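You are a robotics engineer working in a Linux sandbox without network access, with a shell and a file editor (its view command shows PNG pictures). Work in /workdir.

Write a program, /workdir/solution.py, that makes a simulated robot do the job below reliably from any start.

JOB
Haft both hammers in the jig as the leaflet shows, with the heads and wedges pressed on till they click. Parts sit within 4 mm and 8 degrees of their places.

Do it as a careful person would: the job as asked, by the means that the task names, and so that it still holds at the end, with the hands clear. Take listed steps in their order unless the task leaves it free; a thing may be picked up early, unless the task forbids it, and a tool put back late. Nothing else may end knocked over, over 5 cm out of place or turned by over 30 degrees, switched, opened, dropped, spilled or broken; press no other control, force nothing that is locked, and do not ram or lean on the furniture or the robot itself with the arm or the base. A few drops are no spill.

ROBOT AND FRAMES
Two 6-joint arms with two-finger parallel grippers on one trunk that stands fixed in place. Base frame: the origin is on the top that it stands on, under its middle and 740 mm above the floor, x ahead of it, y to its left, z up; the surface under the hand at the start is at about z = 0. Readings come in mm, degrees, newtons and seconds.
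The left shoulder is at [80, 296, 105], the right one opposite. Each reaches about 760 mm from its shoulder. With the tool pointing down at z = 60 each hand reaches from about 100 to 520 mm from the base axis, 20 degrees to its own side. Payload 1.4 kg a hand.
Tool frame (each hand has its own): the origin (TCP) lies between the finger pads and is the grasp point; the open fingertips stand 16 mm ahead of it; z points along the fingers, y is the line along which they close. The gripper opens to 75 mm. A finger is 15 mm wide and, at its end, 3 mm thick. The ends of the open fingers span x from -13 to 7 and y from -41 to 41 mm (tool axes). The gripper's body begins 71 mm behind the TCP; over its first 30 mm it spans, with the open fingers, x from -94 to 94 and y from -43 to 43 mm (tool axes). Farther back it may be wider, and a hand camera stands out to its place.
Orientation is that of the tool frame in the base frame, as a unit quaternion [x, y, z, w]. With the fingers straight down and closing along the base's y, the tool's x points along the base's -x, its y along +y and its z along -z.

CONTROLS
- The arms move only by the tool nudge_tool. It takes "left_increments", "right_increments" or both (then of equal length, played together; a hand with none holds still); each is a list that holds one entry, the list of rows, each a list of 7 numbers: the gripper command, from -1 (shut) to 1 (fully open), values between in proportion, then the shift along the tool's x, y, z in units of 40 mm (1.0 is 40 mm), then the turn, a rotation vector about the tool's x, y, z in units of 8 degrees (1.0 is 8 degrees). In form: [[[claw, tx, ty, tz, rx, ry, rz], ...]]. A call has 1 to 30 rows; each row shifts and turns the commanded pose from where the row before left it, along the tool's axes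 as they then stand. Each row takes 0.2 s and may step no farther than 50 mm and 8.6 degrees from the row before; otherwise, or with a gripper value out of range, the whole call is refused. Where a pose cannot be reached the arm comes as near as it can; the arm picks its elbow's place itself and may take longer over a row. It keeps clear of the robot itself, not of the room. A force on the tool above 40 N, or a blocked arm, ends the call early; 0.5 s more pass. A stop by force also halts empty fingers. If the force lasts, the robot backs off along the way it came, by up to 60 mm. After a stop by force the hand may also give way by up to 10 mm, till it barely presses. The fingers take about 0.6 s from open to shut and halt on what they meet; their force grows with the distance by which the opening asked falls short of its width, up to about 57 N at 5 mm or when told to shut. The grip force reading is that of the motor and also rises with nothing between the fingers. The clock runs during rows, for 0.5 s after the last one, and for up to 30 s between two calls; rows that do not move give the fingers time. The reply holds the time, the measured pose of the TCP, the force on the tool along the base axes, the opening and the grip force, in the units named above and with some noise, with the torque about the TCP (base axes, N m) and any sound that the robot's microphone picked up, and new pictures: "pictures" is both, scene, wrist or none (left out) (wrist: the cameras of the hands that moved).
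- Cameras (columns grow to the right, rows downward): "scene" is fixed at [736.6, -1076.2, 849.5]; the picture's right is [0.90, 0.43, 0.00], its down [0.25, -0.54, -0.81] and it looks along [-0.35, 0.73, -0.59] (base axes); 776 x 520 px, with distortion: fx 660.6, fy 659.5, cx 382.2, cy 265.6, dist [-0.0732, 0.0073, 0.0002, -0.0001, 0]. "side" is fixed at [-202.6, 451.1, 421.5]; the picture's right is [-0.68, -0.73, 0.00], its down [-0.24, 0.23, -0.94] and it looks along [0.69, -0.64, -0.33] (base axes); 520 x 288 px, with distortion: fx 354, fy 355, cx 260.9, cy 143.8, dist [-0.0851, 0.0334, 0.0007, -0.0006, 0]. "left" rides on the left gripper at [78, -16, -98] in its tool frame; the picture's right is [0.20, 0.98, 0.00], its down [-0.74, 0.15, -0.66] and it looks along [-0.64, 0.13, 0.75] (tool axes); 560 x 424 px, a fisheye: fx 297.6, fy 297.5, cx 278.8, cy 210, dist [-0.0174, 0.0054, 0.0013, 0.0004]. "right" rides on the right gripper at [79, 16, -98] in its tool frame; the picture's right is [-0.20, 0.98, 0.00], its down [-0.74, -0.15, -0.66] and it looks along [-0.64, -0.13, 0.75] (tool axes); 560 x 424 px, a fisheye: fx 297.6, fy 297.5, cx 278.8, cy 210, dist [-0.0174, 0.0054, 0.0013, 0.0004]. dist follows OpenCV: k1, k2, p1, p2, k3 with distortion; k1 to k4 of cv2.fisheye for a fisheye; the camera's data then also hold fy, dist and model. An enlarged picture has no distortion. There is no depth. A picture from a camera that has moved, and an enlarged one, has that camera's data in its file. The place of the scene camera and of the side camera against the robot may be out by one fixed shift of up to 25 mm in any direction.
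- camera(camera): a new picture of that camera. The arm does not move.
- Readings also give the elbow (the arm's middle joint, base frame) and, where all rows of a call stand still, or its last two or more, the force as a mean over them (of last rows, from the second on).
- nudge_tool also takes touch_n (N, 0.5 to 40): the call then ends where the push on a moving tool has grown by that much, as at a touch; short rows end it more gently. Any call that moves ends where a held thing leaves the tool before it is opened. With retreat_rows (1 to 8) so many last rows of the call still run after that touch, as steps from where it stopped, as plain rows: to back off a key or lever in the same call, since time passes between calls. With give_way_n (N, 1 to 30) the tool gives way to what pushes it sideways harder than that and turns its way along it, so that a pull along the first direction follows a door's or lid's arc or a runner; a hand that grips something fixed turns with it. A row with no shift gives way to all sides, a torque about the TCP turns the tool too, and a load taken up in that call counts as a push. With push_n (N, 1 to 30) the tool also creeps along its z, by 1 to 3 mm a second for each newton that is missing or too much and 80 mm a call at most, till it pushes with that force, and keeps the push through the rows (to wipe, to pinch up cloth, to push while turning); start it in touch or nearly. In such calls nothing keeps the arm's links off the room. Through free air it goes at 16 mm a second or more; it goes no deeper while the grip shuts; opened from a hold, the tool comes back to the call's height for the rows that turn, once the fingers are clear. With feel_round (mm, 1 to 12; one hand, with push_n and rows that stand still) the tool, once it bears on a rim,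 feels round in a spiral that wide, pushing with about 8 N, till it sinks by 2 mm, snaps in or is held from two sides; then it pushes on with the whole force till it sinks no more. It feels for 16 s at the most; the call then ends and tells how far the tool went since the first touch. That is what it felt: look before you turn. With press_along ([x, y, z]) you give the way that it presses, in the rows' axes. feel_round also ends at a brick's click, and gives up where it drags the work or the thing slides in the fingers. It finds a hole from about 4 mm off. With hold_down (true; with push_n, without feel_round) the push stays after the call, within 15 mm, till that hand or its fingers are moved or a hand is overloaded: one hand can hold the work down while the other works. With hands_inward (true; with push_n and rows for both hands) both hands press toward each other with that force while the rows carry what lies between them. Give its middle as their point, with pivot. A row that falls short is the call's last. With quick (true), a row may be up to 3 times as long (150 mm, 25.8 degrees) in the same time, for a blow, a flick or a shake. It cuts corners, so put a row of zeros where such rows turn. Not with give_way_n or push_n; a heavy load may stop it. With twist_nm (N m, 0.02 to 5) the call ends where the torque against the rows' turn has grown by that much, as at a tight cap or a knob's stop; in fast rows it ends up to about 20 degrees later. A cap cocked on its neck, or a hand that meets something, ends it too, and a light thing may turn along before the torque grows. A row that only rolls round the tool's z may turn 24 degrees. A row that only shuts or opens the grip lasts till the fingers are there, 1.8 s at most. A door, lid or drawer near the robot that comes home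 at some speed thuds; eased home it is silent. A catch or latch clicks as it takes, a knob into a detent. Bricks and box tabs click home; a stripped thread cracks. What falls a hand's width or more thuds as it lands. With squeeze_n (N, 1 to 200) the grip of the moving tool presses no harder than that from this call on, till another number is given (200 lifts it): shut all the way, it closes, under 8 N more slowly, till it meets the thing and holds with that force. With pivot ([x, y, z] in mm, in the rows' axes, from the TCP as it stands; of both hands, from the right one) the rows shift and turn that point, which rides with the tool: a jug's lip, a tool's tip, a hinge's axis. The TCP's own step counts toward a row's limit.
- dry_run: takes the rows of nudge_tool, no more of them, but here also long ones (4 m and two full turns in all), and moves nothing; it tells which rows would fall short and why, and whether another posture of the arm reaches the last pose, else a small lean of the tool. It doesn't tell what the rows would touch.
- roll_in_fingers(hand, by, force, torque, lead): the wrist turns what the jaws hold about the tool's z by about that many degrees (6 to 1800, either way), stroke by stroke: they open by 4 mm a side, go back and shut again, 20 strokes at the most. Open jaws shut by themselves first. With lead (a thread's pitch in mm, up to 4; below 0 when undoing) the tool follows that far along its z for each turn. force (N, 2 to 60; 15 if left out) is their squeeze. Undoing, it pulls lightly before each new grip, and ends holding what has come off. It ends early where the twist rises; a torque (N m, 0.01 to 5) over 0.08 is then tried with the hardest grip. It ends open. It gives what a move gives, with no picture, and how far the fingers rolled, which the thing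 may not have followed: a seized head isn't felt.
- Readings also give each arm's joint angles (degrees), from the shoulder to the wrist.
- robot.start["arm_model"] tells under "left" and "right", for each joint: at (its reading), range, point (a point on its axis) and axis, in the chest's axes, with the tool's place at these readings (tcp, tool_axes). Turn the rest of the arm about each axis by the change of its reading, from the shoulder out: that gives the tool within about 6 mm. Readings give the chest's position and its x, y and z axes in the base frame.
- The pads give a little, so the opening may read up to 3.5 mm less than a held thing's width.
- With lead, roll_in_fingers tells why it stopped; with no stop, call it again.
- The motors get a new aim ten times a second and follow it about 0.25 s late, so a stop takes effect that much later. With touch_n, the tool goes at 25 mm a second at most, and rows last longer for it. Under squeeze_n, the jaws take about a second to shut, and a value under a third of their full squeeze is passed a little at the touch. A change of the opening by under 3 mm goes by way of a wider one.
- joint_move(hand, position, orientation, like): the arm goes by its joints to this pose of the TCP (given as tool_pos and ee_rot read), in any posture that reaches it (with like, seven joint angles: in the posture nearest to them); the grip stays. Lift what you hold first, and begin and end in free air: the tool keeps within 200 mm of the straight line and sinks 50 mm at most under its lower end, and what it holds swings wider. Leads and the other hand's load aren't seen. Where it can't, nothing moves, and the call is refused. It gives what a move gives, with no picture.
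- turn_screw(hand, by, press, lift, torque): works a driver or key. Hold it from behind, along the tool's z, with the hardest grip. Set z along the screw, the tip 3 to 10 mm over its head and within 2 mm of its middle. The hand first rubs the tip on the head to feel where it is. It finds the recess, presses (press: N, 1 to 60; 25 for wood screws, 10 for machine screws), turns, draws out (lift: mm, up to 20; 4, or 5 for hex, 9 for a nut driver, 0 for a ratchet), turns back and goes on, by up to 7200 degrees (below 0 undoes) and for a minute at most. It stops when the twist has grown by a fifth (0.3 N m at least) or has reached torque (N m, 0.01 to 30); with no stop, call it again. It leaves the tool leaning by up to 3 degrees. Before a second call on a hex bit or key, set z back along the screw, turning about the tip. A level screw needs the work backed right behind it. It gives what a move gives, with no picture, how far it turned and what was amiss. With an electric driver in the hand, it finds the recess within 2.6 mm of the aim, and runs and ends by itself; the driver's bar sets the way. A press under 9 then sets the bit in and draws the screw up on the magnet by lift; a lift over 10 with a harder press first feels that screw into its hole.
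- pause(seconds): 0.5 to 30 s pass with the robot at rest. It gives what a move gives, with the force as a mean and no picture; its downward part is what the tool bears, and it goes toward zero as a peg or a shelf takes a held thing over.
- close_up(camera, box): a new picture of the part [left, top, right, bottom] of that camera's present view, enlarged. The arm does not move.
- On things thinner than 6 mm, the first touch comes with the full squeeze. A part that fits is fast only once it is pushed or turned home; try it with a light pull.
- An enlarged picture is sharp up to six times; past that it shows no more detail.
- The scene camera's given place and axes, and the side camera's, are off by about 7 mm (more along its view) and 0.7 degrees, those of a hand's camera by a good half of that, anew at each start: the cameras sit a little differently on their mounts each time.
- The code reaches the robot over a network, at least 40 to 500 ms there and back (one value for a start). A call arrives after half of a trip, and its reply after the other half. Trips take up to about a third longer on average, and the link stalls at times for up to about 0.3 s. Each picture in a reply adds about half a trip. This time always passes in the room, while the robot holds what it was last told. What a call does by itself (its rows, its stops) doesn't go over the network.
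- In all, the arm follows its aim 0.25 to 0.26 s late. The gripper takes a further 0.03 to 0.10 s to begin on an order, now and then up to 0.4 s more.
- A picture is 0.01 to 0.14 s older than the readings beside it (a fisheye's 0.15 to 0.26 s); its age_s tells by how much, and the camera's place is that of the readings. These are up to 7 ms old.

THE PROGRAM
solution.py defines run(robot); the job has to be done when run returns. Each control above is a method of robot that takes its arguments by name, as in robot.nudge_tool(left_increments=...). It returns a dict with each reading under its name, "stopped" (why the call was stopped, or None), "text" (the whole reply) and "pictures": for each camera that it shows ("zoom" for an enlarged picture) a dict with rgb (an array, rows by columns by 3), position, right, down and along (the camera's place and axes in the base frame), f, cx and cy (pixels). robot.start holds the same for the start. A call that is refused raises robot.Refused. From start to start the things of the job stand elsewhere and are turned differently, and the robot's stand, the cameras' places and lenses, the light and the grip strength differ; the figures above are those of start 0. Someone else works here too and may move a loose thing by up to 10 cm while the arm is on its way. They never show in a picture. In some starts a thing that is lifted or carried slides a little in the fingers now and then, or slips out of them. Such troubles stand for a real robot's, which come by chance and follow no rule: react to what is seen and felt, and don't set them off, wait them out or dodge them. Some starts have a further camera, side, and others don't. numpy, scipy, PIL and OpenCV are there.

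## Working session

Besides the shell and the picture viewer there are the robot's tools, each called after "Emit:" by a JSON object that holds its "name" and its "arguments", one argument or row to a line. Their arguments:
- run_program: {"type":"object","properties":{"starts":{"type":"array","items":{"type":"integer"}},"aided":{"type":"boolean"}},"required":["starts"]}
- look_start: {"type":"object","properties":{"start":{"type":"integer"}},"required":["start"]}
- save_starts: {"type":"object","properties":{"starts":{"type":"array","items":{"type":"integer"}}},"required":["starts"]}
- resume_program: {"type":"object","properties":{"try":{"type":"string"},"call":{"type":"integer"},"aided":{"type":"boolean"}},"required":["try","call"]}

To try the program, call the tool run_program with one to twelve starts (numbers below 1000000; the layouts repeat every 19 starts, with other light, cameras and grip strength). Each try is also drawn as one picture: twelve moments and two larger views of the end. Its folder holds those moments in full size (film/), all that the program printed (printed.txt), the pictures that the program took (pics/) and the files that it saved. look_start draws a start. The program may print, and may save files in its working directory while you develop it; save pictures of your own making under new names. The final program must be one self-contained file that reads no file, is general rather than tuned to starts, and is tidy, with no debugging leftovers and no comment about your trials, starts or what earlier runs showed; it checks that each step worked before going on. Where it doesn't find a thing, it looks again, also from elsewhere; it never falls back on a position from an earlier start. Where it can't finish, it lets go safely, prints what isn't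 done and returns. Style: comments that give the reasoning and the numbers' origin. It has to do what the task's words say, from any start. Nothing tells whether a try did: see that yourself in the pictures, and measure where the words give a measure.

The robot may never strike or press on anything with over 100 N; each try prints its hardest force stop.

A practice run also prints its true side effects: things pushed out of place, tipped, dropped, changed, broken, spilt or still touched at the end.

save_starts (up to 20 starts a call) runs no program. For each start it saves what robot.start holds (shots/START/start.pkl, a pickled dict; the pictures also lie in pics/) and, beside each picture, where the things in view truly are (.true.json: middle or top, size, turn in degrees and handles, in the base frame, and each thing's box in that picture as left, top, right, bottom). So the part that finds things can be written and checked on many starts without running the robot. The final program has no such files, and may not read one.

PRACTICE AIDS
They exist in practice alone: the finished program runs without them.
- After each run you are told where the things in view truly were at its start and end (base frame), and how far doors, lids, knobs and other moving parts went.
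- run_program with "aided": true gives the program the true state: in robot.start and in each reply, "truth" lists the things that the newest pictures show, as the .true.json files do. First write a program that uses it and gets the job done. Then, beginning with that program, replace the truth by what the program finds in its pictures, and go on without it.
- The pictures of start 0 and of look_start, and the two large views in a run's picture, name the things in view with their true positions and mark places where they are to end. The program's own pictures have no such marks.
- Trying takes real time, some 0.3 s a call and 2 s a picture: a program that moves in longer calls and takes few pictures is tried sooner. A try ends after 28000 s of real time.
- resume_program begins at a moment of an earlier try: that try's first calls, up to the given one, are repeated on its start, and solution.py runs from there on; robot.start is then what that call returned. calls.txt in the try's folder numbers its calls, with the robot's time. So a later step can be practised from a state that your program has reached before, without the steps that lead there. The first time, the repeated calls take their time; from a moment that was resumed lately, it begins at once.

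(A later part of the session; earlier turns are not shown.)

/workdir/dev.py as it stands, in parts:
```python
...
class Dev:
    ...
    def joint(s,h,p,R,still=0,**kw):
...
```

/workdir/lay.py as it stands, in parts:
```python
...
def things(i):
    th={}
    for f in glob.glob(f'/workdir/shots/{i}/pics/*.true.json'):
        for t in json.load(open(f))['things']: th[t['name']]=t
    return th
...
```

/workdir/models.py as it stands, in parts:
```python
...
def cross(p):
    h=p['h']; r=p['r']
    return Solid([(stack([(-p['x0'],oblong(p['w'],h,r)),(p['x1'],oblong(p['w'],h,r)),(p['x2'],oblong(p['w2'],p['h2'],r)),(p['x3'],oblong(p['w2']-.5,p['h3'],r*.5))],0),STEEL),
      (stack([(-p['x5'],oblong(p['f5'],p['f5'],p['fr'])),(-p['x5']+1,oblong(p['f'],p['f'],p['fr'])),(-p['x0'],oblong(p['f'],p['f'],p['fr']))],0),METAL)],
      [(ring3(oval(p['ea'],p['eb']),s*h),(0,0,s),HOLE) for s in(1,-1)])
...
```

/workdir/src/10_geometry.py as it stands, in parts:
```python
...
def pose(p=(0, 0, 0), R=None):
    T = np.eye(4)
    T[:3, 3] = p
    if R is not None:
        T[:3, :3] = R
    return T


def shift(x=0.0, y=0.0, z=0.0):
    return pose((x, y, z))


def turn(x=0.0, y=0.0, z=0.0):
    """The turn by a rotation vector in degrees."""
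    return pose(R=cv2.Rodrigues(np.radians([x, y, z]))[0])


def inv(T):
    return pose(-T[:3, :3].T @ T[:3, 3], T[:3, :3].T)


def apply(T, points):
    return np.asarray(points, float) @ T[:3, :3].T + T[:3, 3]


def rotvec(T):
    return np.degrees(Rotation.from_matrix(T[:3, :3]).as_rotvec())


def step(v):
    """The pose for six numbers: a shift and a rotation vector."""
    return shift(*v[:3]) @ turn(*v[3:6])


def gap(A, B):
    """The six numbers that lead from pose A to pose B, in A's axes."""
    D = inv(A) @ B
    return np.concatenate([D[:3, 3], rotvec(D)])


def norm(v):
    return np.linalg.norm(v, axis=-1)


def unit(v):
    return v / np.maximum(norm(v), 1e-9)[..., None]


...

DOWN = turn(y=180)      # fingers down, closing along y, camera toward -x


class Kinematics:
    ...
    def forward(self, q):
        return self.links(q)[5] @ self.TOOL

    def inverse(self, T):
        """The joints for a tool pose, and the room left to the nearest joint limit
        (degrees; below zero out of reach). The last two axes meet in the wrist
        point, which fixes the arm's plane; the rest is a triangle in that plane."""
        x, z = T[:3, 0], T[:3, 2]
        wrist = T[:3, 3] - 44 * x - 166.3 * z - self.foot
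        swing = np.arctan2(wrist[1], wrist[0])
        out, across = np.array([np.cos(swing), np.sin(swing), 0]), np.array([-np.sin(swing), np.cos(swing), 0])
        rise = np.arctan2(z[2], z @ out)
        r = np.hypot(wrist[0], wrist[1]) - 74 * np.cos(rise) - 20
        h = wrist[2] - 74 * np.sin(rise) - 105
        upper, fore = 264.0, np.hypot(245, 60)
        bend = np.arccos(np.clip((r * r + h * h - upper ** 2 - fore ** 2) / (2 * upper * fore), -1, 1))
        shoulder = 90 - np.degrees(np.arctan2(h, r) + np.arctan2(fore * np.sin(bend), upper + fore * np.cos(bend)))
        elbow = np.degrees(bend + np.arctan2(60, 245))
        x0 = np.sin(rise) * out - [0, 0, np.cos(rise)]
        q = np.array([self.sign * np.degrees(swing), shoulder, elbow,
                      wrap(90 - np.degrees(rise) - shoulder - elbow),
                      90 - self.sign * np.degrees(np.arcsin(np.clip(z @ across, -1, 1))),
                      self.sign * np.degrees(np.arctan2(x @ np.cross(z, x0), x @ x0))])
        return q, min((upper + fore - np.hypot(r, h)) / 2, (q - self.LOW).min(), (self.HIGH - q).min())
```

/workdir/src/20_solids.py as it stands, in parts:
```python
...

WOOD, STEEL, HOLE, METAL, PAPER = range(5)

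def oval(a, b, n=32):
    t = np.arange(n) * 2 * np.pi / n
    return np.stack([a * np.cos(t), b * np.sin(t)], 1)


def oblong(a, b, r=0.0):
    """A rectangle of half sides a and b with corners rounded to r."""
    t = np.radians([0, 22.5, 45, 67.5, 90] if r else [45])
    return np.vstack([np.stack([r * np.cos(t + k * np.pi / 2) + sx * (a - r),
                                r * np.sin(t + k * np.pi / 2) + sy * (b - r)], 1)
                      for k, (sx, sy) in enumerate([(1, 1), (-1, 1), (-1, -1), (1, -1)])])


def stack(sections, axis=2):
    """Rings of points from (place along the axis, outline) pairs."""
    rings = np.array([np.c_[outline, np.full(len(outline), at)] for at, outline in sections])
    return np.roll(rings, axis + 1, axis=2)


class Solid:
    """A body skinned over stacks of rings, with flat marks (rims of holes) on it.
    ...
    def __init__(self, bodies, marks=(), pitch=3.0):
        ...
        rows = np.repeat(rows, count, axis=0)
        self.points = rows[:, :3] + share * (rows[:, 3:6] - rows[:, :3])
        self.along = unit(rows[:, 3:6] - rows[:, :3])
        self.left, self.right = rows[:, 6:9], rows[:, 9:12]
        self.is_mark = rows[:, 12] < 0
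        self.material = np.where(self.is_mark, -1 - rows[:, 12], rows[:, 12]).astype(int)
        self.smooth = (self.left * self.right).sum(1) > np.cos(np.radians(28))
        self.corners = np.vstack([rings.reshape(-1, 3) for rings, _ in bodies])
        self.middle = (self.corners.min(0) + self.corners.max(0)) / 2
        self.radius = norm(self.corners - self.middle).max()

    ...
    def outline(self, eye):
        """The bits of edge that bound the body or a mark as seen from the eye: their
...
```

View /workdir/v/a.png

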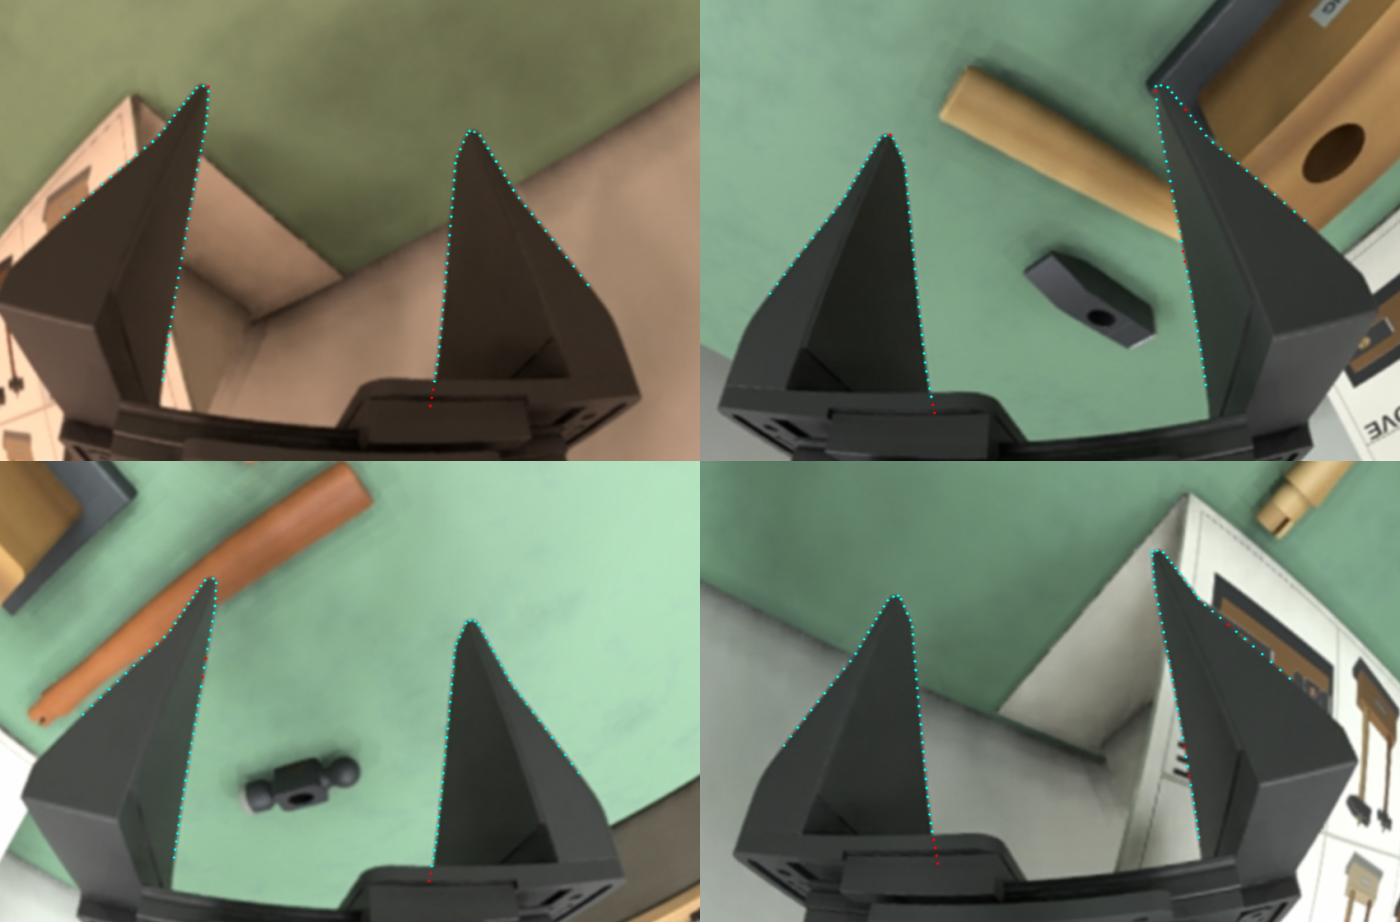

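```bash
cd /workdir && mkdir -p old && cp -r src old/src0 && mv t[1-9].py kin.py dev.py old/ 2>/dev/null; cp models.py old/; 
python3 - <<'E'
import re
p='/workdir/src/10_geometry.py'; s=open(p).read()
s=s.replace('''def norm(v):''','''def carry(D):
    """The matrix that turns a small step of a frame into that of a frame fixed to it at D."""
    R, p = D[:3, :3].T, D[:3, 3]
    return np.block([[R, np.radians(R @ np.cross(np.eye(3), p).T)], [np.zeros((3, 3)), R]])


def between(A, B, share):
    return A @ step(share * gap(A, B))


def norm(v):''')
s=s.replace('''    def inverse(self, T):''','''    def rates(self, q, point):
        """How a point on the hand moves (mm) and turns (degrees) for a degree of each joint."""
        links = self.links(q)
        axes = np.array([L[:3, :3] @ axis for L, axis in zip(links, self.axes)])
        pivots = np.array([apply(L, p) for L, p in zip(links, self.POINTS)])
        return np.vstack([np.radians(np.cross(axes, point - pivots)).T, axes.T])

    def inverse(self, T):''')
s=s.replace('''DOWN = turn(y=180)      # fingers down, closing along y, camera toward -x
''','''UP = np.array([0, 0, 1.0])
DOWN = turn(y=180)      # fingers down, closing along y, camera toward -x
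''')
open(p,'w').write(s)
p='/workdir/src/20_solids.py'; s=open(p).read()
s=s.replace("WOOD, STEEL, HOLE, METAL, PAPER = range(5)","WOOD, STEEL, HOLE, METAL, MAT = range(5)")
s=s.replace('''        self.middle = (self.corners''','''        self.boxes = np.array([[rings.min((0, 1)), rings.max((0, 1))] for rings, _ in bodies])
        self.middle = (self.corners''')
open(p,'w').write(s)
E
cat > src/25_things.py <<'E'


# All sizes below were measured on enlarged pictures. Each part's frame has the axes
# that it has in the finished job: x along the jig, y toward the leaflet, z up.

JIG_TOP, SOCKET_FLOOR, RACK_TOP, WEDGE_LENGTH, WEDGE_IN_RACK = 74.0, 14.0, 21.0, 26.0, 10.0


def rim(a, b, x, z):
    """The mouth of an oval hole in a face that looks up (z above zero) or down."""
    return np.c_[oval(a, b) + [x, 0], np.full(32, z)], (0, 0, np.sign(z)), HOLE


def shaft_shape(length, a, b, shoulder, tenon):
    """From the butt, at the origin, by way of the neck to the shoulder and the tenon."""
    profile = [(0, .9), (.008, 1), (.3, 1), (.4, .94), (.5, .89), (.6, .81), (.7, .72),
               (.8, .69), (.9, .74), (.96, .83), (1, .86)]
    rings = [(at * shoulder, oval(a * k, b * k)) for at, k in profile]
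    return Solid([(stack(rings + [(shoulder + 0.01, oval(*tenon)), (length, oval(*tenon))]), WOOD)])


def turned(profile):
    """A round body along x from (x, radius) pairs."""
    return stack([(x, oval(r, r)) for x, r in profile], 0)


def ball_pein_shape():
    ball = [(32 + 11 * np.sin(t), 11 * np.cos(t)) for t in np.radians(np.arange(-40, 81, 15))]
    return Solid([(stack([(z, oblong(17, 11, 4)) for z in (-12, 12)]), STEEL),
                  (turned([(17, 9), (20, 8)] + ball), STEEL),
                  (turned([(-37, 11.5), (-26, 11.5), (-21, 8), (-17, 9)]), STEEL),
                  (turned([(-43.5, 9.5), (-42.5, 11.5), (-37, 11.5)]), METAL)],
                 [rim(9.5, 6.5, 0, z) for z in (-12, 12)])


def cross_pein_shape():
    bar = [(-45, 13.5), (29, 13.5), (59.3, 2.4), (60, 1.8)]
    return Solid([(stack([(x, oblong(13.3, h, 0.6)) for x, h in bar], 0), STEEL),
                  (stack([(x, oblong(h, h, 3)) for x, h in ((-50, 11.5), (-49, 13.3), (-45, 13.3))], 0), METAL)],
                 [rim(11.7, 7.9, 0, z) for z in (-13.5, 13.5)])


def wedge_shape(width, material):
    """From the thin end, at the origin, up to the thick one."""
    return Solid([(stack([(0, oblong(0.6, width / 2)), (WEDGE_LENGTH, oblong(2, width / 2))]), material)], pitch=1.0)


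def finger_shape(side):
    """One finger in the tool's axes, with its pad at y = 0: a plate with a straight
    edge on the camera's side, which widens and thickens toward the hand."""
    sections = [(-71, -98, 27, 4), (-59, -95, 27, 4), (-46, -66, 21.4, 3.8), (-30, -45, 14.7, 1.8),
                (-11, -28.4, 7, 0.5), (14.5, -6.6, 2.5, 0)]
    rings = [(z, np.array([[7, 0], [7, thick], [x, thick], [x, relief]])) for z, x, thick, relief in sections]
    rings.append((16, np.array([[6, 0], [6, 1.9], [-5, 1.9], [-5, 0]])))
    return stack([(z, (ring * [1, side])[::side]) for z, ring in rings])


FINGERS = {side: Solid([(finger_shape(side), STEEL)]) for side in (1, -1)}
OPEN_FINGERS = Solid([(finger_shape(side)[2:] + [0, 37.5 * side, 0], STEEL) for side in (1, -1)])
PALM = Solid([(stack([(z, oblong(52, 44) - [46, 0]) for z in (-95, -71)]), STEEL)])

SHAPES = {
    "jig": Solid([(stack([(z, oblong(112 - d, 52 - d, 1.5)) for z, d in ((0, 1), (1, 0), (13, 0), (14, 1))]), STEEL),
                  (stack([(z, oblong(100, 32, 4)) for z in (14, JIG_TOP)]), WOOD)],
                 [rim(13.6, 10.1, -65, JIG_TOP), rim(16.6, 12.1, 65, JIG_TOP)]),
    "rack": Solid([(stack([(z, oblong(42, 20, 3)) for z in (0, RACK_TOP)]), WOOD)]),
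    "hickory shaft": shaft_shape(250, 13, 9.5, 226, (9, 6)),
    "ash shaft": shaft_shape(275, 16, 11.5, 248, (11, 7.3)),
    "ball pein head": ball_pein_shape(),
    "cross pein head": cross_pein_shape(),
    "narrow wedge": wedge_shape(10, METAL),
    "wide wedge": wedge_shape(13, WOOD),        # brass has the tint of wood
}

# The leaflet puts the ball pein on the hickory shaft, in the jig's left socket, and the
# cross pein on the ash shaft, in the right one; both striking faces look to the left.
Hammer = collections.namedtuple("Hammer", "shaft head wedge socket length butt head_height head_width slot")
HAMMERS = [Hammer("hickory shaft", "ball pein head", "narrow wedge", -65, 250, (26, 19), 24, 23, -22),
           Hammer("ash shaft", "cross pein head", "wide wedge", 65, 275, (32, 23), 27, 27, 22)]
WEIGHTS = {"hickory shaft": 0.6, "ash shaft": 0.9, "ball pein head": 2.2, "cross pein head": 3.5,
           "narrow wedge": 0.0, "wide wedge": 0.0, "rack": 0.5}      # newtons
E
cat > src/00_head.py <<'E'
"""Haft two hammers in the jig: shafts, then heads, then wedges, as the leaflet shows."""

import collections
import itertools

import cv2
import numpy as np
from scipy.spatial import ConvexHull
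from scipy.spatial.transform import Rotation


E
cat > src/30_vision.py <<'E'


# ---------------------------------------------------------------------------
# Pictures, and fitting outlines to them
# ---------------------------------------------------------------------------

def soft(x):
    return 1 / (1 + np.exp(-np.clip(x, -30, 30)))


def tints(rgb):
    """Log red over green, log green over blue and log brightness. The first two
    do not change with shadow; the offset of 8 tames the grain in dark pixels."""
    rgb = rgb + np.float32(8)
    return np.stack([np.log(rgb[..., 0] / rgb[..., 1]), np.log(rgb[..., 1] / rgb[..., 2]),
                     np.log(rgb @ np.float32([0.3, 0.5, 0.2]))], -1)


class View:
    """A picture with its camera. Colours are taken relative to the green mat, which
    cancels the light and the camera's cast. Where the mat's tints aren't known yet,
    it is the least red of the large bright areas."""

    def __init__(self, picture, mat=None):
        self.rgb = cv2.GaussianBlur(np.asarray(picture["rgb"], np.float32), (0, 0), 0.7)
        self.size = np.array(self.rgb.shape[1::-1])
        axes = np.array([picture["right"], picture["down"], picture["along"]], float).T
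        self.told = pose(picture["position"], Rotation.from_matrix(axes).as_matrix())
        self.f = np.array([picture["f"], picture.get("fy", picture["f"])], float)
        self.centre = np.array([picture["cx"], picture["cy"]], float)
        self.model, self.dist = picture.get("model"), np.array(picture.get("dist", np.zeros(5)), float)
        every = tints(cv2.resize(self.rgb, None, fx=0.25, fy=0.25, interpolation=cv2.INTER_AREA)).reshape(-1, 3)
        if mat is None:
            bright = every[every[:, 2] > np.percentile(every[:, 2], 85) - 0.75]
            mat = np.median(bright[np.abs(bright[:, 0] - np.percentile(bright[:, 0], 12)) < 0.04], axis=0)
        green = every[(norm(every[:, :2] - mat[:2]) < 0.07) & (every[:, 2] > mat[2] - 0.9)]
        self.mat = mat if len(green) < 0.1 * len(every) else np.append(mat[:2], np.percentile(green[:, 2], 65))

    def project(self, points):
        """Pixels of points given in the camera's frame."""
        xy, z, k = points[..., :2], points[..., 2:], self.dist
        if self.model == "fisheye":
            r = np.maximum(norm(xy)[..., None], 1e-9)
            t = np.arctan2(r, z)
            return self.centre + self.f * xy / r * t * np.polyval([k[3], k[2], k[1], k[0], 1], t * t)
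        xy = np.where(z > 1, xy / np.maximum(z, 1), 1e3)
        r2 = np.minimum((xy * xy).sum(-1, keepdims=True), 1.5)
        return self.centre + self.f * xy * (1 + k[0] * r2 + k[1] * r2 * r2)

    def covers(self, pixels, border=3):
        inside = ((pixels >= border) & (pixels <= self.size - 1 - border)).all(-1)
        return inside & (norm(pixels - self.centre) < 305) if self.model == "fisheye" else inside

    def colours(self, pixels):
        flat = np.float32(pixels).reshape(-1, 2)
        rows = np.resize(flat, (-(-len(flat) // 512), 512, 2))
        rgb = cv2.remap(self.rgb, rows, None, cv2.INTER_LINEAR, borderMode=cv2.BORDER_REPLICATE)
        return rgb.reshape(-1, 3)[:len(flat)].reshape(*pixels.shape[:-1], 3)

    def likeness(self, rgb):
        """How much colours look like each material, 0 to 1. Against the mat, greys read
        about +0.27 red and -0.2 yellow, the woods over +0.5 red; the blackened steel is
        under half as bright even on its lit side."""
        red, yellow, light = np.moveaxis(tints(rgb) - self.mat, -1, 0)
        wood = soft((red + 0.5 * yellow - 0.38) / 0.05)
        not_green = soft((red - yellow - 0.17) / 0.04)
        steel = (1 - wood) * np.maximum(not_green * soft((-0.3 - light) / 0.08), soft((-1.0 - light) / 0.08))
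        metal = (1 - wood) * not_green * soft((light + 0.9) / 0.15)
        mat = (1 - wood) * (1 - not_green) * soft((light + 1.0) / 0.08)
        return np.stack([wood, steel, soft(-light / 0.4), metal, mat], -1)


class Edges:
    """What a picture shows across the outline that a solid would have at the pose T (in
    the camera's frame): for each bit of the outline, how strong a fitting edge is at each
    pixel's distance along its normal, up to reach. Screens are what may stand in the way:
    (solid, its pose in the camera's frame, a margin)."""

    def __init__(self, view, solid, T, reach, screens, most=260):
        eye = inv(T)[:3, 3]
        chosen, normals = solid.outline(eye)
        points = solid.points[chosen]
        pixels = view.project(apply(T, points))
        keep = np.flatnonzero(view.covers(pixels))
        cell = 3.0      # pixels: edges nearer than this to each other would tell the same twice
        while True:
            cells = np.floor(pixels[keep] / cell) @ [1, 4096] + 0.1 * solid.material[chosen[keep]]
            keep = keep[np.unique(cells, return_index=True)[1]]
            if len(keep) <= most:
                break
            cell *= 1.4
        lifted = points[keep] + 0.4 * normals[keep] + 0.8 * unit(eye - points[keep])
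        keep = keep[~solid.hides(eye, lifted)]
        for other, place, margin in screens:
            keep = keep[~other.hides(inv(place)[:3, 3], apply(inv(place) @ T, points[keep]), margin)]
        self.count, self.reach = len(keep), reach
        if not self.count:
            return
        self.points, self.normals, self.pixels = points[keep], normals[keep], pixels[keep]
        self.material = solid.material[chosen[keep]]
        across = view.project(apply(T, self.points + 0.1 * self.normals)) - self.pixels
        self.scale = norm(across) / 0.1       # pixels per mm
        self.lever = np.c_[self.normals, np.radians(np.cross(self.points, self.normals))] * self.scale[:, None]
        across = unit(across)
        line = self.pixels[:, None] + np.arange(-reach - 2, reach + 3.0)[:, None] * across[:, None]
        aside = across[:, None, ::-1] * [1.2, -1.2]
        rgb = (view.colours(line - aside) + view.colours(line) + view.colours(line + aside)) / 3
        like = view.likeness(rgb)[np.arange(self.count), :, self.material]
        drop = np.clip(like[:, :-4] - like[:, 4:], 0, 1)
        fits = np.where(self.material[:, None] == HOLE, np.minimum(8 * drop, 1), 0.3 * like[:, :-4] + 0.7 * drop)
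        self.slope = norm(rgb[:, 3:-1] - rgb[:, 1:-3]) / 2 * view.covers(line[:, 2:-2], 1)
        self.strength = fits * self.slope / (self.slope + 5)

    def peaks(self):
        """The four best edges on each normal: offsets to a fraction of a pixel, strengths."""
        s, row = self.slope, np.arange(self.count)[:, None]
        top = (s[:, 1:-1] > s[:, :-2]) & (s[:, 1:-1] >= s[:, 2:])
        strength = np.where(top, self.strength[:, 1:-1], 0)
        best = np.argsort(-strength, axis=1)[:, :4]
        before, at, after = s[row, best], s[row, best + 1], s[row, best + 2]
        fraction = 0.5 * (after - before) / np.maximum(2 * at - before - after, 1e-6)
        return best + 1 - self.reach + np.clip(fraction, -0.5, 0.5), strength[row, best]


class Fit:
    """Finds the step x from an expected pose T (in the camera's frame; prior is the
    covariance of x) that lays a solid's outline on a picture's edges. share is then the
    part of the visible outline that lies on an edge, and found counts those bits."""

    def __init__(self, view, solid, T, prior, screens=()):
        self.view, self.solid, self.T, self.prior, self.screens = view, solid, T, prior, screens
        self.x, self.cov, self.share, self.found = np.zeros(6), prior, 0.0, 0
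        if self.measure(1).count < 8:
            return
        doubt = np.sqrt(np.percentile((self.edges.lever @ prior * self.edges.lever).sum(1), 80))     # pixels
        last = max(0.8, 0.12 * np.median(self.edges.scale))      # the shapes are good to a tenth of a mm or two
        if doubt > 3 * last:
            self.search(int(min(3 * doubt + 4, 90)))
        for width in np.geomspace(np.clip(doubt, 2 * last, 6 * last), last, 4):
            self.refine(width, last)

    def measure(self, reach):
        self.edges = Edges(self.view, self.solid, self.T @ step(self.x), reach, self.screens)
        return self.edges

    def rates(self):
        """How many pixels each bit of the outline moves outward for each part of x."""
        return self.edges.lever @ carry(turn(*self.x[3:]))

    def search(self, reach, rounds=6, tries=500):
        """A wide search for a first hold: draws of x are scored by the edge strength
        under their outlines, and the draws close in on the best ones."""
        random, cov = np.random.default_rng(0), self.prior * 1.5
        for _ in range(rounds):
            if self.measure(reach).count < 8:
                return
            draws = random.standard_normal((tries, 6)) @ np.linalg.cholesky(cov).T
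            moved = draws @ self.rates().T
            blur = float(np.clip(0.2 * moved.std(), 1.0, 12))
            field = np.pad(cv2.GaussianBlur(self.edges.strength, (0, 1), blur, sigmaY=1e-3), ((0, 0), (1, 1)))
            index = np.clip(np.rint(moved + reach + 1), 0, field.shape[1] - 1).astype(int)
            total = self.x + draws
            score = field[np.arange(len(field)), index].mean(1)
            score *= np.exp(-0.01 * (total @ np.linalg.inv(self.prior) * total).sum(1))
            best = draws[np.argsort(-score)[:tries // 20]]
            self.x = self.x + best[:6].mean(0)
            cov = np.cov(best.T) + 0.08 * cov

    def refine(self, width, last):
        """Least squares to the nearest strong edges within a band (pixels)."""
        self.share, self.found = 0.0, 0
        if self.measure(int(3 * width + 3)).count < 8:
            return
        rates, (offsets, strengths) = self.rates(), self.edges.peaks()
        dx, row, pull = np.zeros(6), np.arange(len(rates)), np.linalg.inv(self.prior)
        for _ in range(4):
            trust = strengths * np.exp(-0.5 * ((offsets - (rates @ dx)[:, None]) / (1.5 * width)) ** 2)
            best = trust.argmax(1)
            # Neighbouring bits share their errors, so each counts as if twice as vague.
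            weight = trust[row, best] / max(width, 2 * last) ** 2
            self.cov = np.linalg.inv(rates.T @ (weight[:, None] * rates) + pull)
            dx = self.cov @ (rates.T @ (weight * offsets[row, best]) - pull @ self.x)
        self.x = self.x + dx
        self.hits = (strengths[row, best] > 0.1) & (np.abs(offsets[row, best] - rates @ dx) < 2 * width)
        self.share, self.found = self.hits.mean(), self.hits.sum()
E
cat > src/40_belief.py <<'E'


# ---------------------------------------------------------------------------
# What is known, and how well
# ---------------------------------------------------------------------------

def spread(sizes, frame=None):
    """The covariance of a pose's error from six standard deviations. These hold in its own
    axes, or in those of another frame, in which the pose is then given."""
    A = np.diag(np.asarray(sizes, float)) if frame is None else carry(frame) * sizes
    return A @ A.T


class Belief:
    """Everything that is known only roughly, as one Kalman filter: the joints' errors,
    the cameras' mountings and the things' poses. Each unknown is six numbers. Since their
    errors are kept together, two things seen in one picture are known against each other
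    far better than either is known in the room."""

    def __init__(self):
        self.slots, self.anchors, self.used = {}, {}, set()
        self.x, self.cov = np.zeros(0), np.zeros((0, 0))

    def __getitem__(self, name):
        self.used.add(name)
        x, anchor = self.x[self.slots[name]], self.anchors[name]
        return x.copy() if anchor is None else anchor @ step(x)

    def rates(self, f):
        """The pose that f() works out from the unknowns, and its derivative by them."""
        self.used = set()
        T, J = f(), np.zeros((6, len(self.x)))
        for slot in [self.slots[name] for name in self.used]:
            for i in range(slot.start, slot.stop):
                self.x[i] += 0.01
                D = inv(T) @ f()
                self.x[i] -= 0.01
                J[:, i] = 100 * np.r_[D[:3, 3], np.degrees(D[[2, 0, 1], [1, 2, 0]] - D[[1, 2, 0], [2, 0, 1]]) / 2]
        return T, J

    def doubt(self, f):
        """The standard deviations of the pose f()."""
        J = self.rates(f)[1]
        return np.sqrt(np.diag(J @ self.cov @ J.T))

    def set(self, name, value, error):
        """Starts an unknown anew: as a pose, as a function of the others that gives a pose,
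        or (None) as six plain numbers about zero."""
        if name not in self.slots:
            self.slots[name] = slice(len(self.x), len(self.x) + 6)
            self.x, self.cov = np.pad(self.x, (0, 6)), np.pad(self.cov, (0, 6))
        anchor, J = self.rates(value) if callable(value) else (value, np.zeros((6, len(self.x))))
        slot, shared = self.slots[name], J @ self.cov
        own = shared @ J.T + error
        self.cov[slot], self.cov[:, slot] = shared, shared.T
        self.cov[slot, slot], self.x[slot], self.anchors[name] = own, 0, anchor

    def loosen(self, name, error):
        self.cov[self.slots[name], self.slots[name]] += error

    def fade(self, name, keep, error):
        """Lets an unknown that wanders about zero forget all but a share of its past."""
        slot = self.slots[name]
        self.x[slot] *= keep
        self.cov[slot] *= keep
        self.cov[:, slot] *= keep
        self.loosen(name, (1 - keep ** 2) * error)

    def learn(self, f, fit, error):
        """Takes in a fit of the pose f(). error is what no fit can get below."""
        weight = np.linalg.inv(fit.cov) - np.linalg.inv(fit.prior)
        blunt = np.linalg.inv(np.eye(6) + weight @ error)
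        weight, pull = blunt @ weight, blunt @ np.linalg.solve(fit.cov, fit.x)
        before = self.x.copy()
        for _ in range(2):      # once more from the new estimate, as turns of some degrees aren't linear
            T, J = self.rates(f)
            now = gap(fit.T, T)
            J = np.linalg.solve(carry(turn(*now[3:])), J)
            gain = self.cov @ J.T @ np.linalg.inv(np.eye(6) + weight @ J @ self.cov @ J.T)
            self.x = before + gain @ (pull - weight @ (now + J @ (before - self.x)))
        self.cov = self.cov - gain @ weight @ J @ self.cov
        self.cov = (self.cov + self.cov.T) / 2
E
cat > src/50_arm.py <<'E'


# ---------------------------------------------------------------------------
# Moving an arm
# ---------------------------------------------------------------------------

class Trouble(Exception):
    """A step did not go as planned."""


class Arm(Kinematics):
    """An arm with soft, sticky joints. Poses here are true ones, as far as the joints'
    errors are known; joint angles are as the motors read them."""

    # From pressing on the table: each joint is a spring (N m per degree) between its
    # command and its reading, and it moves only when they differ by STICK degrees.
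    SPRINGS = np.radians([80, 80, 80, 10, 10, 10])
    STICK = 0.42
    # From views of the jig in many postures: the readings are off by fixed amounts, and
    # by a little more that changes from posture to posture (degrees).
    OFFSETS = spread([0.6, 0.6, 0.6, 2, 2, 3])
    PLAY = spread([0.1, 0.12, 0.12, 0.2, 0.2, 0.2])

    def __init__(self, robot, hand, belief):
        super().__init__(hand)
        self.robot, self.hand, self.belief = robot, hand, belief
        belief.set((hand, "offsets"), None, self.OFFSETS)
        belief.set((hand, "play"), None, self.PLAY)
        self.q, self.clicks = None, 0
        self.read(robot.start)
        self.command, self.goal = self.forward(self.q), self.q      # the commanded pose; the angles meant by it
        self.lead, self.trim = np.zeros(6), np.zeros(6)
        self.opening, self.held = 75.0, None

    def read(self, reply):
        turned_to = Rotation.from_quat(reply[self.hand + "_ee_rot"]).as_matrix()
        self.is_at(self.inverse(pose(reply[self.hand + "_tool_pos"], turned_to))[0])
        self.width = reply[self.hand + "_gripper_width"]
        self.clicks += "click" in reply["text"].lower()

    def is_at(self, q):
        if self.q is not None:
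            self.belief.fade((self.hand, "play"), np.exp(-0.01 - norm(q - self.q) / 40), self.PLAY)
        self.q = q

    def errors(self):
        return self.belief[self.hand, "offsets"] + self.belief[self.hand, "play"]

    def tool(self, q=None):
        return self.forward((self.q if q is None else q) + self.errors())

    def solve(self, T):
        """The readings at which the tool truly is at T, and the room to their limits."""
        q, room = self.inverse(T)
        q = q - self.errors()
        return q, min(room + 2, (q - self.LOW).min(), (self.HIGH - q).min())

    def strain(self, q, force, point):
        """How far the commands must lie beyond the joints for a point of the tool
        to push with a force (base axes)."""
        rates = self.rates(q, apply(self.forward(q), point))[:3]
        return np.degrees(rates).T @ force / 1000 / self.SPRINGS

    def aim(self, q, push=0.0, point=(0, 0, 0)):
        """The joint commands that hold the arm and its load at q while it pushes down."""
        aim = q + self.trim + self.STICK * self.lead + self.strain(q, -push * UP, point)
        if self.held:
            aim = aim + self.strain(q, WEIGHTS[self.held] * UP, apply(self.belief[self.held], SHAPES[self.held].middle))
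        return np.clip(aim, self.LOW + 1.5, self.HIGH - 1.5)

    def send(self, aims, pace, **options):
        """Leads the commanded pose through joint commands, by pace mm a row at most."""
        rows, q = [], self.inverse(self.command)[0]
        for aim in aims:
            for count in itertools.count(1):
                poses = [self.command] + [self.forward(q + (aim - q) * (k + 1) / count) for k in range(count)]
                steps = np.array([gap(A, B) for A, B in zip(poses, poses[1:])])
                if norm(steps[:, :3]).max() <= pace and norm(steps[:, 3:]).max() <= min(8, pace / 2):
                    break
            rows += [[self.opening / 37.5 - 1, *(s / [40, 40, 40, 8, 8, 8]).tolist()] for s in steps]
            q, self.command = aim, poses[-1]
        for first in range(0, len(rows), 30):
            reply = self.robot.nudge_tool(**{self.hand + "_increments": [rows[first:first + 30]]}, **options)
            self.read(reply)
            if reply["stopped"]:
                self.take_stock()
                raise Trouble(f"the {self.hand} arm was stopped: {reply['stopped']}")

    def take_stock(self):
        """Rows only tell changes. This sets the command outright, to where the arm is."""
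        self.goal, self.lead = self.q, np.zeros(6)
        T = self.forward(self.aim(self.q))
        try:
            self.read(self.robot.joint_move(hand=self.hand, position=T[:3, 3].tolist(),
                                            orientation=Rotation.from_matrix(T[:3, :3]).as_quat().tolist()))
        except self.robot.Refused:
            pass
        self.command = T

    def follow(self, path, pace=40.0, push=0.0, point=(0, 0, 0), rest=0):
        """Goes through joint angles. Each command leads its joint by what friction takes."""
        aims = []
        for q in path:
            self.lead = np.clip(self.lead + (q - self.goal) / 0.15, -1, 1)
            self.goal = q
            aims.append(self.aim(q, push, point))
        self.send(aims + aims[-1:] * rest, pace)

    def straight(self, T, pace=15.0, **options):
        """Goes to a pose along a straight line."""
        start = self.tool(self.goal)
        way = gap(start, T)
        count = int(max(norm(way[:3]) / (0.7 * pace), norm(way[3:]) / 5)) + 1
        solved = [self.solve(start @ step(way * (k + 1) / count)) for k in range(count)]
        if min(room for _, room in solved) < 0:
            raise Trouble(f"the {self.hand} arm cannot reach there")
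        self.follow([q for q, _ in solved], pace, **options)

    def settle(self, T, point=(0, 0, 0), within=(1, 1, 1.5, 1, 1, 1), tries=6):
        """Brings a point of the tool to its place at the pose T, within so many mm and degrees
        (base axes). A joint lands only within 0.17 degrees of its aim, so of all sets
        of joints the one is moved that leaves the least error, this scatter included."""
        for attempt in range(tries + 1):
            now = self.tool()
            miss = np.r_[apply(T, point) - apply(now, point), rotvec(T @ inv(now))] / within
            if norm(miss[:2]) < 1 and np.abs(miss).max() < 1 or attempt == tries:
                return attempt < tries
            rates, best = self.rates(self.q, apply(self.forward(self.q), point)) / np.c_[list(within)], (np.inf, None)
            for moved in list(itertools.product((0, 1), repeat=6))[1:]:
                dq = np.linalg.lstsq(rates * moved, miss, rcond=None)[0] * moved
                left = norm(miss - rates @ dq) ** 2 + (0.17 * norm(rates.T)) ** 2 @ moved
                best = min(best, (left, dq), key=lambda pair: pair[0])
            self.goal, self.lead = self.q, np.sign(best[1]) * (np.abs(best[1]) > 0.02)
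            self.follow([self.q + best[1]], 15)
            self.trim = np.clip(self.trim + 0.6 * np.abs(self.lead) * (self.goal - self.q), -4, 4)

    def grip(self, opening, **options):
        self.opening = opening
        self.send([self.inverse(self.command)[0]] * 3, 40, **options)
E
cat > src/60_bench.py <<'E'


# ---------------------------------------------------------------------------
# The things on the bench, and keeping clear of them
# ---------------------------------------------------------------------------

def beads(start, end, radius, count):
    return np.c_[np.linspace(start, end, count), np.full(count, radius)]


class Balls:
    """Spheres (x, y, z, radius) that stand for an arm."""

    def __init__(self, balls):
        self.balls = balls

    def hides(self, eye, points, grow=0.0):
        rays, to = points - eye, self.balls[:, :3] - eye
        t = np.clip(rays @ to.T / (norm(rays) ** 2)[:, None], 0, 1)
        return (norm(t[..., None] * rays[:, None] - to) < self.balls[:, 3] + grow).any(1)


def moved(T, balls):
    return np.c_[apply(T, balls[:, :3]), balls[:, 3]]


def apart(a, b):
    return (norm(a[:, None, :3] - b[:, :3]) - a[:, None, 3] - b[:, 3]).min()


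# The arm's links at HOME, link by link, from pictures; the base's size is what the
# controller keeps the hand's camera away from.
LINKS = [np.array([[0, 0, 20, 47], [0, 0, 50, 47], [20, 0, 105, 51.0]]),
         beads((20, 0, 160), (20, 0, 369), 38, 6),
         beads((70, 0, 425), (265, 0, 429), 38, 6),
         np.array([[265, 0, 385, 38], [315, 0, 355, 42.0]]),
         np.array([[265, 0, 355, 38.0]])]
POLE = beads((0, 0, 20), (0, 0, 320), 48, 7)


def hand_balls(side, opening):
    """The fingertips, and the rest of the hand with its camera, in the tool's frame."""
    rows = [(14, 5, -5, 2, 3), (7, 5, -11, 2.2, 3), (-1, 4, -17, 2.8, 3), (-11, 3, -24, 3.8, 4),
            (-22, 1, -32, 6, 4), (-35, -1, -43, 9, 4), (-48, -3, -60, 11, 4), (-62, -6, -86, 13.5, 5)]
    fingers = [beads((x0, s * (opening / 2 + r), z), (x1, s * (opening / 2 + r), z), r, n)
               for z, x0, x1, r, n in rows for s in (1, -1)]
    body = [beads((-6, y, -85), (-86, y, -85), 14, 4) for y in (-31, 0, 31)]
    body += [beads((-44, 0, -115), (-44, 0, -140), 32, 2), [[-85, 0, -107, 22]],
             beads((5, 3 * side, -116), (60, 13 * side, -108), 8, 4), [[80, 16 * side, -100, 20]]]
    return np.vstack(fingers[:8]), np.vstack(fingers[8:] + body)


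class Bench:
    """The arms, and the things that have been found."""

    def __init__(self, robot):
        self.robot, self.belief, self.things = robot, Belief(), []
        self.arms = [Arm(robot, hand, self.belief) for hand in ("left", "right")]

    def put(self, name, value, error):
        self.belief.set(name, value, error)
        if name not in self.things:
            self.things.append(name)

    def place(self, name):
        """A thing's pose. A held thing's unknown is its pose in the hand."""
        for arm in self.arms:
            if arm.held == name:
                return arm.tool() @ self.belief[name]
        return self.belief[name]

    def links(self, arm, q):
        links = arm.links(q + arm.errors())
        return [moved(L, balls) for L, balls in zip(links, LINKS)], links[5] @ arm.TOOL

    def balls(self, arm, q=None):
        links, tool = self.links(arm, arm.q if q is None else q)
        return np.vstack(links + [moved(tool, b) for b in hand_balls(arm.sign, arm.width)])

    def travel(self, arm, goal, pace=45.0):
        """Goes to joint angles by a clear way: straight if it can, else by way of postures
        drawn at random, which two trees, from the start and from the goal, reach out to."""
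        space, start = Space(self, arm), arm.goal
        ends = [(q, space.clearance(q)) for q in (start, goal)]

        def far(a, b):      # about the most that any part of the arm moves, in mm
            return norm((a - b) * [7, 7, 6, 4.5, 3, 2.5])

        def clear(a, b):
            count = int(far(a, b) / 15) + 1
            for k in sorted(range(1, count + 1), key=lambda k: k * 0.618 % 1):
                q = a + (b - a) * k / count
                if space.clearance(q) < min(22, *[room - 2 + 0.15 * far(q, end) for end, room in ends]):
                    return False
            return True

        paths, random = [], np.random.default_rng(0)
        trees = [[[start]], [[goal]]]
        if clear(start, goal):
            paths.append([start, goal])
        for k in range(0 if paths else 500):
            q = start + (goal - start) * random.uniform(-0.1, 1.1)
            q = np.clip(q + random.standard_normal(6) * random.uniform(5, 30), arm.LOW + 6, arm.HIGH - 6)
            if space.clearance(q) < 22 or arm.inverse(arm.forward(q))[1] < 5:
                continue
            nearest = [min(tree, key=lambda way: far(way[-1], q) + 100 * len(way)) for tree in trees]
            reached = [clear(way[-1], q) for way in nearest]
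            if all(reached):
                paths.append(nearest[0] + [q] + nearest[1][::-1])
            for tree, way, ok in zip(trees, nearest, reached):
                tree.extend([way + [q]] * ok)
            if len(paths) >= 4 or paths and k > 80:
                break
        if not paths:
            raise Trouble(f"no clear way for the {arm.hand} arm")
        path = min(paths, key=lambda way: sum(map(far, way, way[1:])))
        legs = []
        for a, b in zip(path, path[1:]):        # each leg starts and ends gently, for the wrist's sake
            count = int(far(a, b) / pace) + 2
            legs += [a + (b - a) * (0.4 * s + 0.6 * np.sin(s * np.pi / 2) ** 2) for s in np.arange(1, count + 1) / count]
        arm.follow(legs, 48)


class Space:
    """How much room one arm has, with the things and the other arm where they are now.
    The fingertips and the load may come as near as they like to the things in touching,
    which may also name the table."""

    def __init__(self, bench, arm, touching=(), opening=None, load=None, without=()):
        self.bench, self.arm, self.touches_table = bench, arm, "table" in touching
        self.tips, self.hand = hand_balls(arm.sign, max(arm.opening, arm.width) if opening is None else opening)
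        self.load = np.zeros((0, 4))
        name, T = load or (arm.held, arm.held and bench.belief[arm.held])
        if name:
            low, high = SHAPES[name].corners.min(0), SHAPES[name].corners.max(0)
            half = np.eye(3)[np.argmax(high - low)] * np.max(high - low) / 2
            radius = np.sort(high - low)[1] * 0.6
            ends = (low + high) / 2 + np.outer([-1, 1], half - unit(half) * radius * 0.7)
            self.load = moved(T, beads(*ends, radius, int(2 * norm(half) / radius) + 1))
        boxes = [(inv(bench.place(other) @ shift(*box.mean(0))), (box[1] - box[0]) / 2, other in touching)
                 for other in bench.things if other not in (name, arm.held, *without) for box in SHAPES[other].boxes]
        self.frames = np.array([box[0] for box in boxes]).reshape(-1, 4, 4)
        self.halves = np.array([box[1] for box in boxes]).reshape(-1, 1, 3)
        self.touched = np.array([box[2] for box in boxes], bool)
        self.others = np.vstack([POLE] + [bench.balls(other) for other in bench.arms if other is not arm])
        self.from_jig = inv(bench.place("jig")) if "jig" in bench.things else None

    def clearance(self, q):
        links, tool = self.bench.links(self.arm, q)
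        near, hand = moved(tool, np.vstack([self.tips, self.load])), moved(tool, self.hand)
        balls = np.vstack([near, hand, *links[2:], links[1][2:]])
        local = balls[:, :3] @ self.frames[:, :3, :3].transpose(0, 2, 1) + self.frames[:, None, :3, 3]
        gaps = norm(np.maximum(np.abs(local) - self.halves, 0)) - balls[:, 3]
        gaps[self.touched, :len(near)] = np.inf
        room = [gaps.min(initial=np.inf), (balls[:, 2] - balls[:, 3])[len(near) * self.touches_table:].min(),
                apart(balls[len(self.tips) - 4:], self.others) - 15,
                apart(np.vstack([near[len(self.tips) - 4:], hand]), np.vstack([*links[:2], links[2][:4]]))]
        if self.from_jig is not None:
            # The leaflet leans on the wall behind the jig: its foot is 155 mm from the
            # jig's middle, it slopes back by 35 degrees, and the wall is at 345 mm.
            _, y, z = apply(self.from_jig, balls[:, :3]).T
            behind = np.minimum((155 - y) * 0.82 + z * 0.57, 345 - y) - balls[:, 3]
            room.append(behind[len(near) * self.touches_table:].min())
        return min(room)

    def slack(self, poses, gap_needed=5.0):
        """What the worst of some tool poses has to spare, in mm or in degrees of a joint."""
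        solved = [self.arm.solve(T) for T in poses]
        least = min(room for _, room in solved) - 4
        return least if least < 0 else min(least, *[self.clearance(q) - gap_needed for q, _ in solved])
E
cat > lib.py <<'E'
import glob
for _f in sorted(glob.glob('/workdir/src/*.py')):
    exec(compile(open(_f).read(),_f,'exec'))
np.set_printoptions(precision=2,suppress=True,linewidth=200)
E
python3 - <<'E'
from lib import *
import pickle,time
D=shift(10,20,30)@turn(20,30,40); e=np.array([.01,.02,-.01,.01,-.02,.015])
print(gap(D,step(e)@D)*100, carry(D)@e*100)
for i in range(19):
    s=pickle.load(open(f'shots/{i}/start.pkl','rb')); print(i,[View(p).mat for k,p in s['pictures'].items() if k!='side'])
E
```

```text
[ 0.92  1.4  -0.79 -1.23 -1.24  2.05] [ 0.92  1.4  -0.79 -1.23 -1.24  2.05]
0 [array([-0.22,  0.19,  5.03], dtype=float32), array([-0.22,  0.16,  5.1 ], dtype=float32), array([-0.02,  0.31,  4.99], dtype=float32)]
1 [array([-0.24,  0.17,  5.05], dtype=float32), array([-0.26,  0.18,  5.01], dtype=float32), array([-0.22,  0.16,  5.31], dtype=float32)]
2 [array([-0.28,  0.12,  5.02], dtype=float32), array([-0.23,  0.15,  5.1 ], dtype=float32), array([-0.01,  0.02,  5.21], dtype=float32)]
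3 [array([-0.18,  0.26,  4.88], dtype=float32), array([-0.19,  0.22,  4.89], dtype=float32), array([-0.16,  0.24,  4.74], dtype=float32)]
4 [array([-0.2 ,  0.2 ,  4.82], dtype=float32), array([-0.25,  0.17,  4.81], dtype=float32), array([-0.26,  0.15,  4.89], dtype=float32)]
5 [array([-0.27,  0.14,  4.96], dtype=float32), array([-0.25,  0.13,  5.01], dtype=float32), array([-0.24,  0.17,  4.8 ], dtype=float32)]
6 [array([-0.21,  0.19,  4.87], dtype=float32), array([-0.19,  0.21,  4.67], dtype=float32), array([-0.16,  0.22,  4.75], dtype=float32)]
7 [array([-0.19,  0.19,  4.86], dtype=float32), array([-0.27,  0.15,  4.79], dtype=float32), array([-0.2 ,  0.18,  4.91], dtype=float32)]
8 [array([-0.2 ,  0.15,  4.82], dtype=float32), array([-0.21,  0.13,  4.91], dtype=float32), array([-0.33,  0.08,  4.69], dtype=float32)]
9 [array([-0.23,  0.19,  4.7 ], dtype=float32), array([-0.21,  0.2 ,  4.71], dtype=float32), array([-0.23,  0.18,  4.82], dtype=float32)]
10 [array([-0.23,  0.19,  4.71], dtype=float32), array([-0.25,  0.17,  4.66], dtype=float32), array([-0.22,  0.17,  4.6 ], dtype=float32)]
11 [array([-0.2 ,  0.22,  5.  ], dtype=float32), array([-0.21,  0.22,  4.97], dtype=float32), array([-0.21,  0.21,  4.95], dtype=float32)]
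12 [array([-0.27,  0.12,  4.79], dtype=float32), array([-0.21,  0.14,  4.97], dtype=float32), array([-0.21,  0.16,  4.82], dtype=float32)]
13 [array([-0.25,  0.14,  5.1 ], dtype=float32), array([-0.23,  0.18,  4.92], dtype=float32), array([-0.23,  0.15,  4.91], dtype=float32)]
14 [array([-0.22,  0.23,  4.81], dtype=float32), array([-0.25,  0.18,  4.73], dtype=float32), array([-0.21,  0.22,  4.84], dtype=float32)]
15 [array([-0.18,  0.19,  4.76], dtype=float32), array([-0.2 ,  0.16,  4.78], dtype=float32), array([-0.22,  0.16,  4.7 ], dtype=float32)]
16 [array([-0.22,  0.23,  4.99], dtype=float32), array([-0.2 ,  0.26,  4.72], dtype=float32), array([-0.19,  0.24,  4.99], dtype=float32)]
17 [array([-0.19,  0.2 ,  5.13], dtype=float32), array([-0.18,  0.21,  5.07], dtype=float32), array([-0.17,  0.2 ,  4.98], dtype=float32)]
18 [array([-0.21,  0.18,  4.88], dtype=float32), array([-0.21,  0.16,  4.82], dtype=float32), array([-0.23,  0.18,  4.68], dtype=float32)]
```

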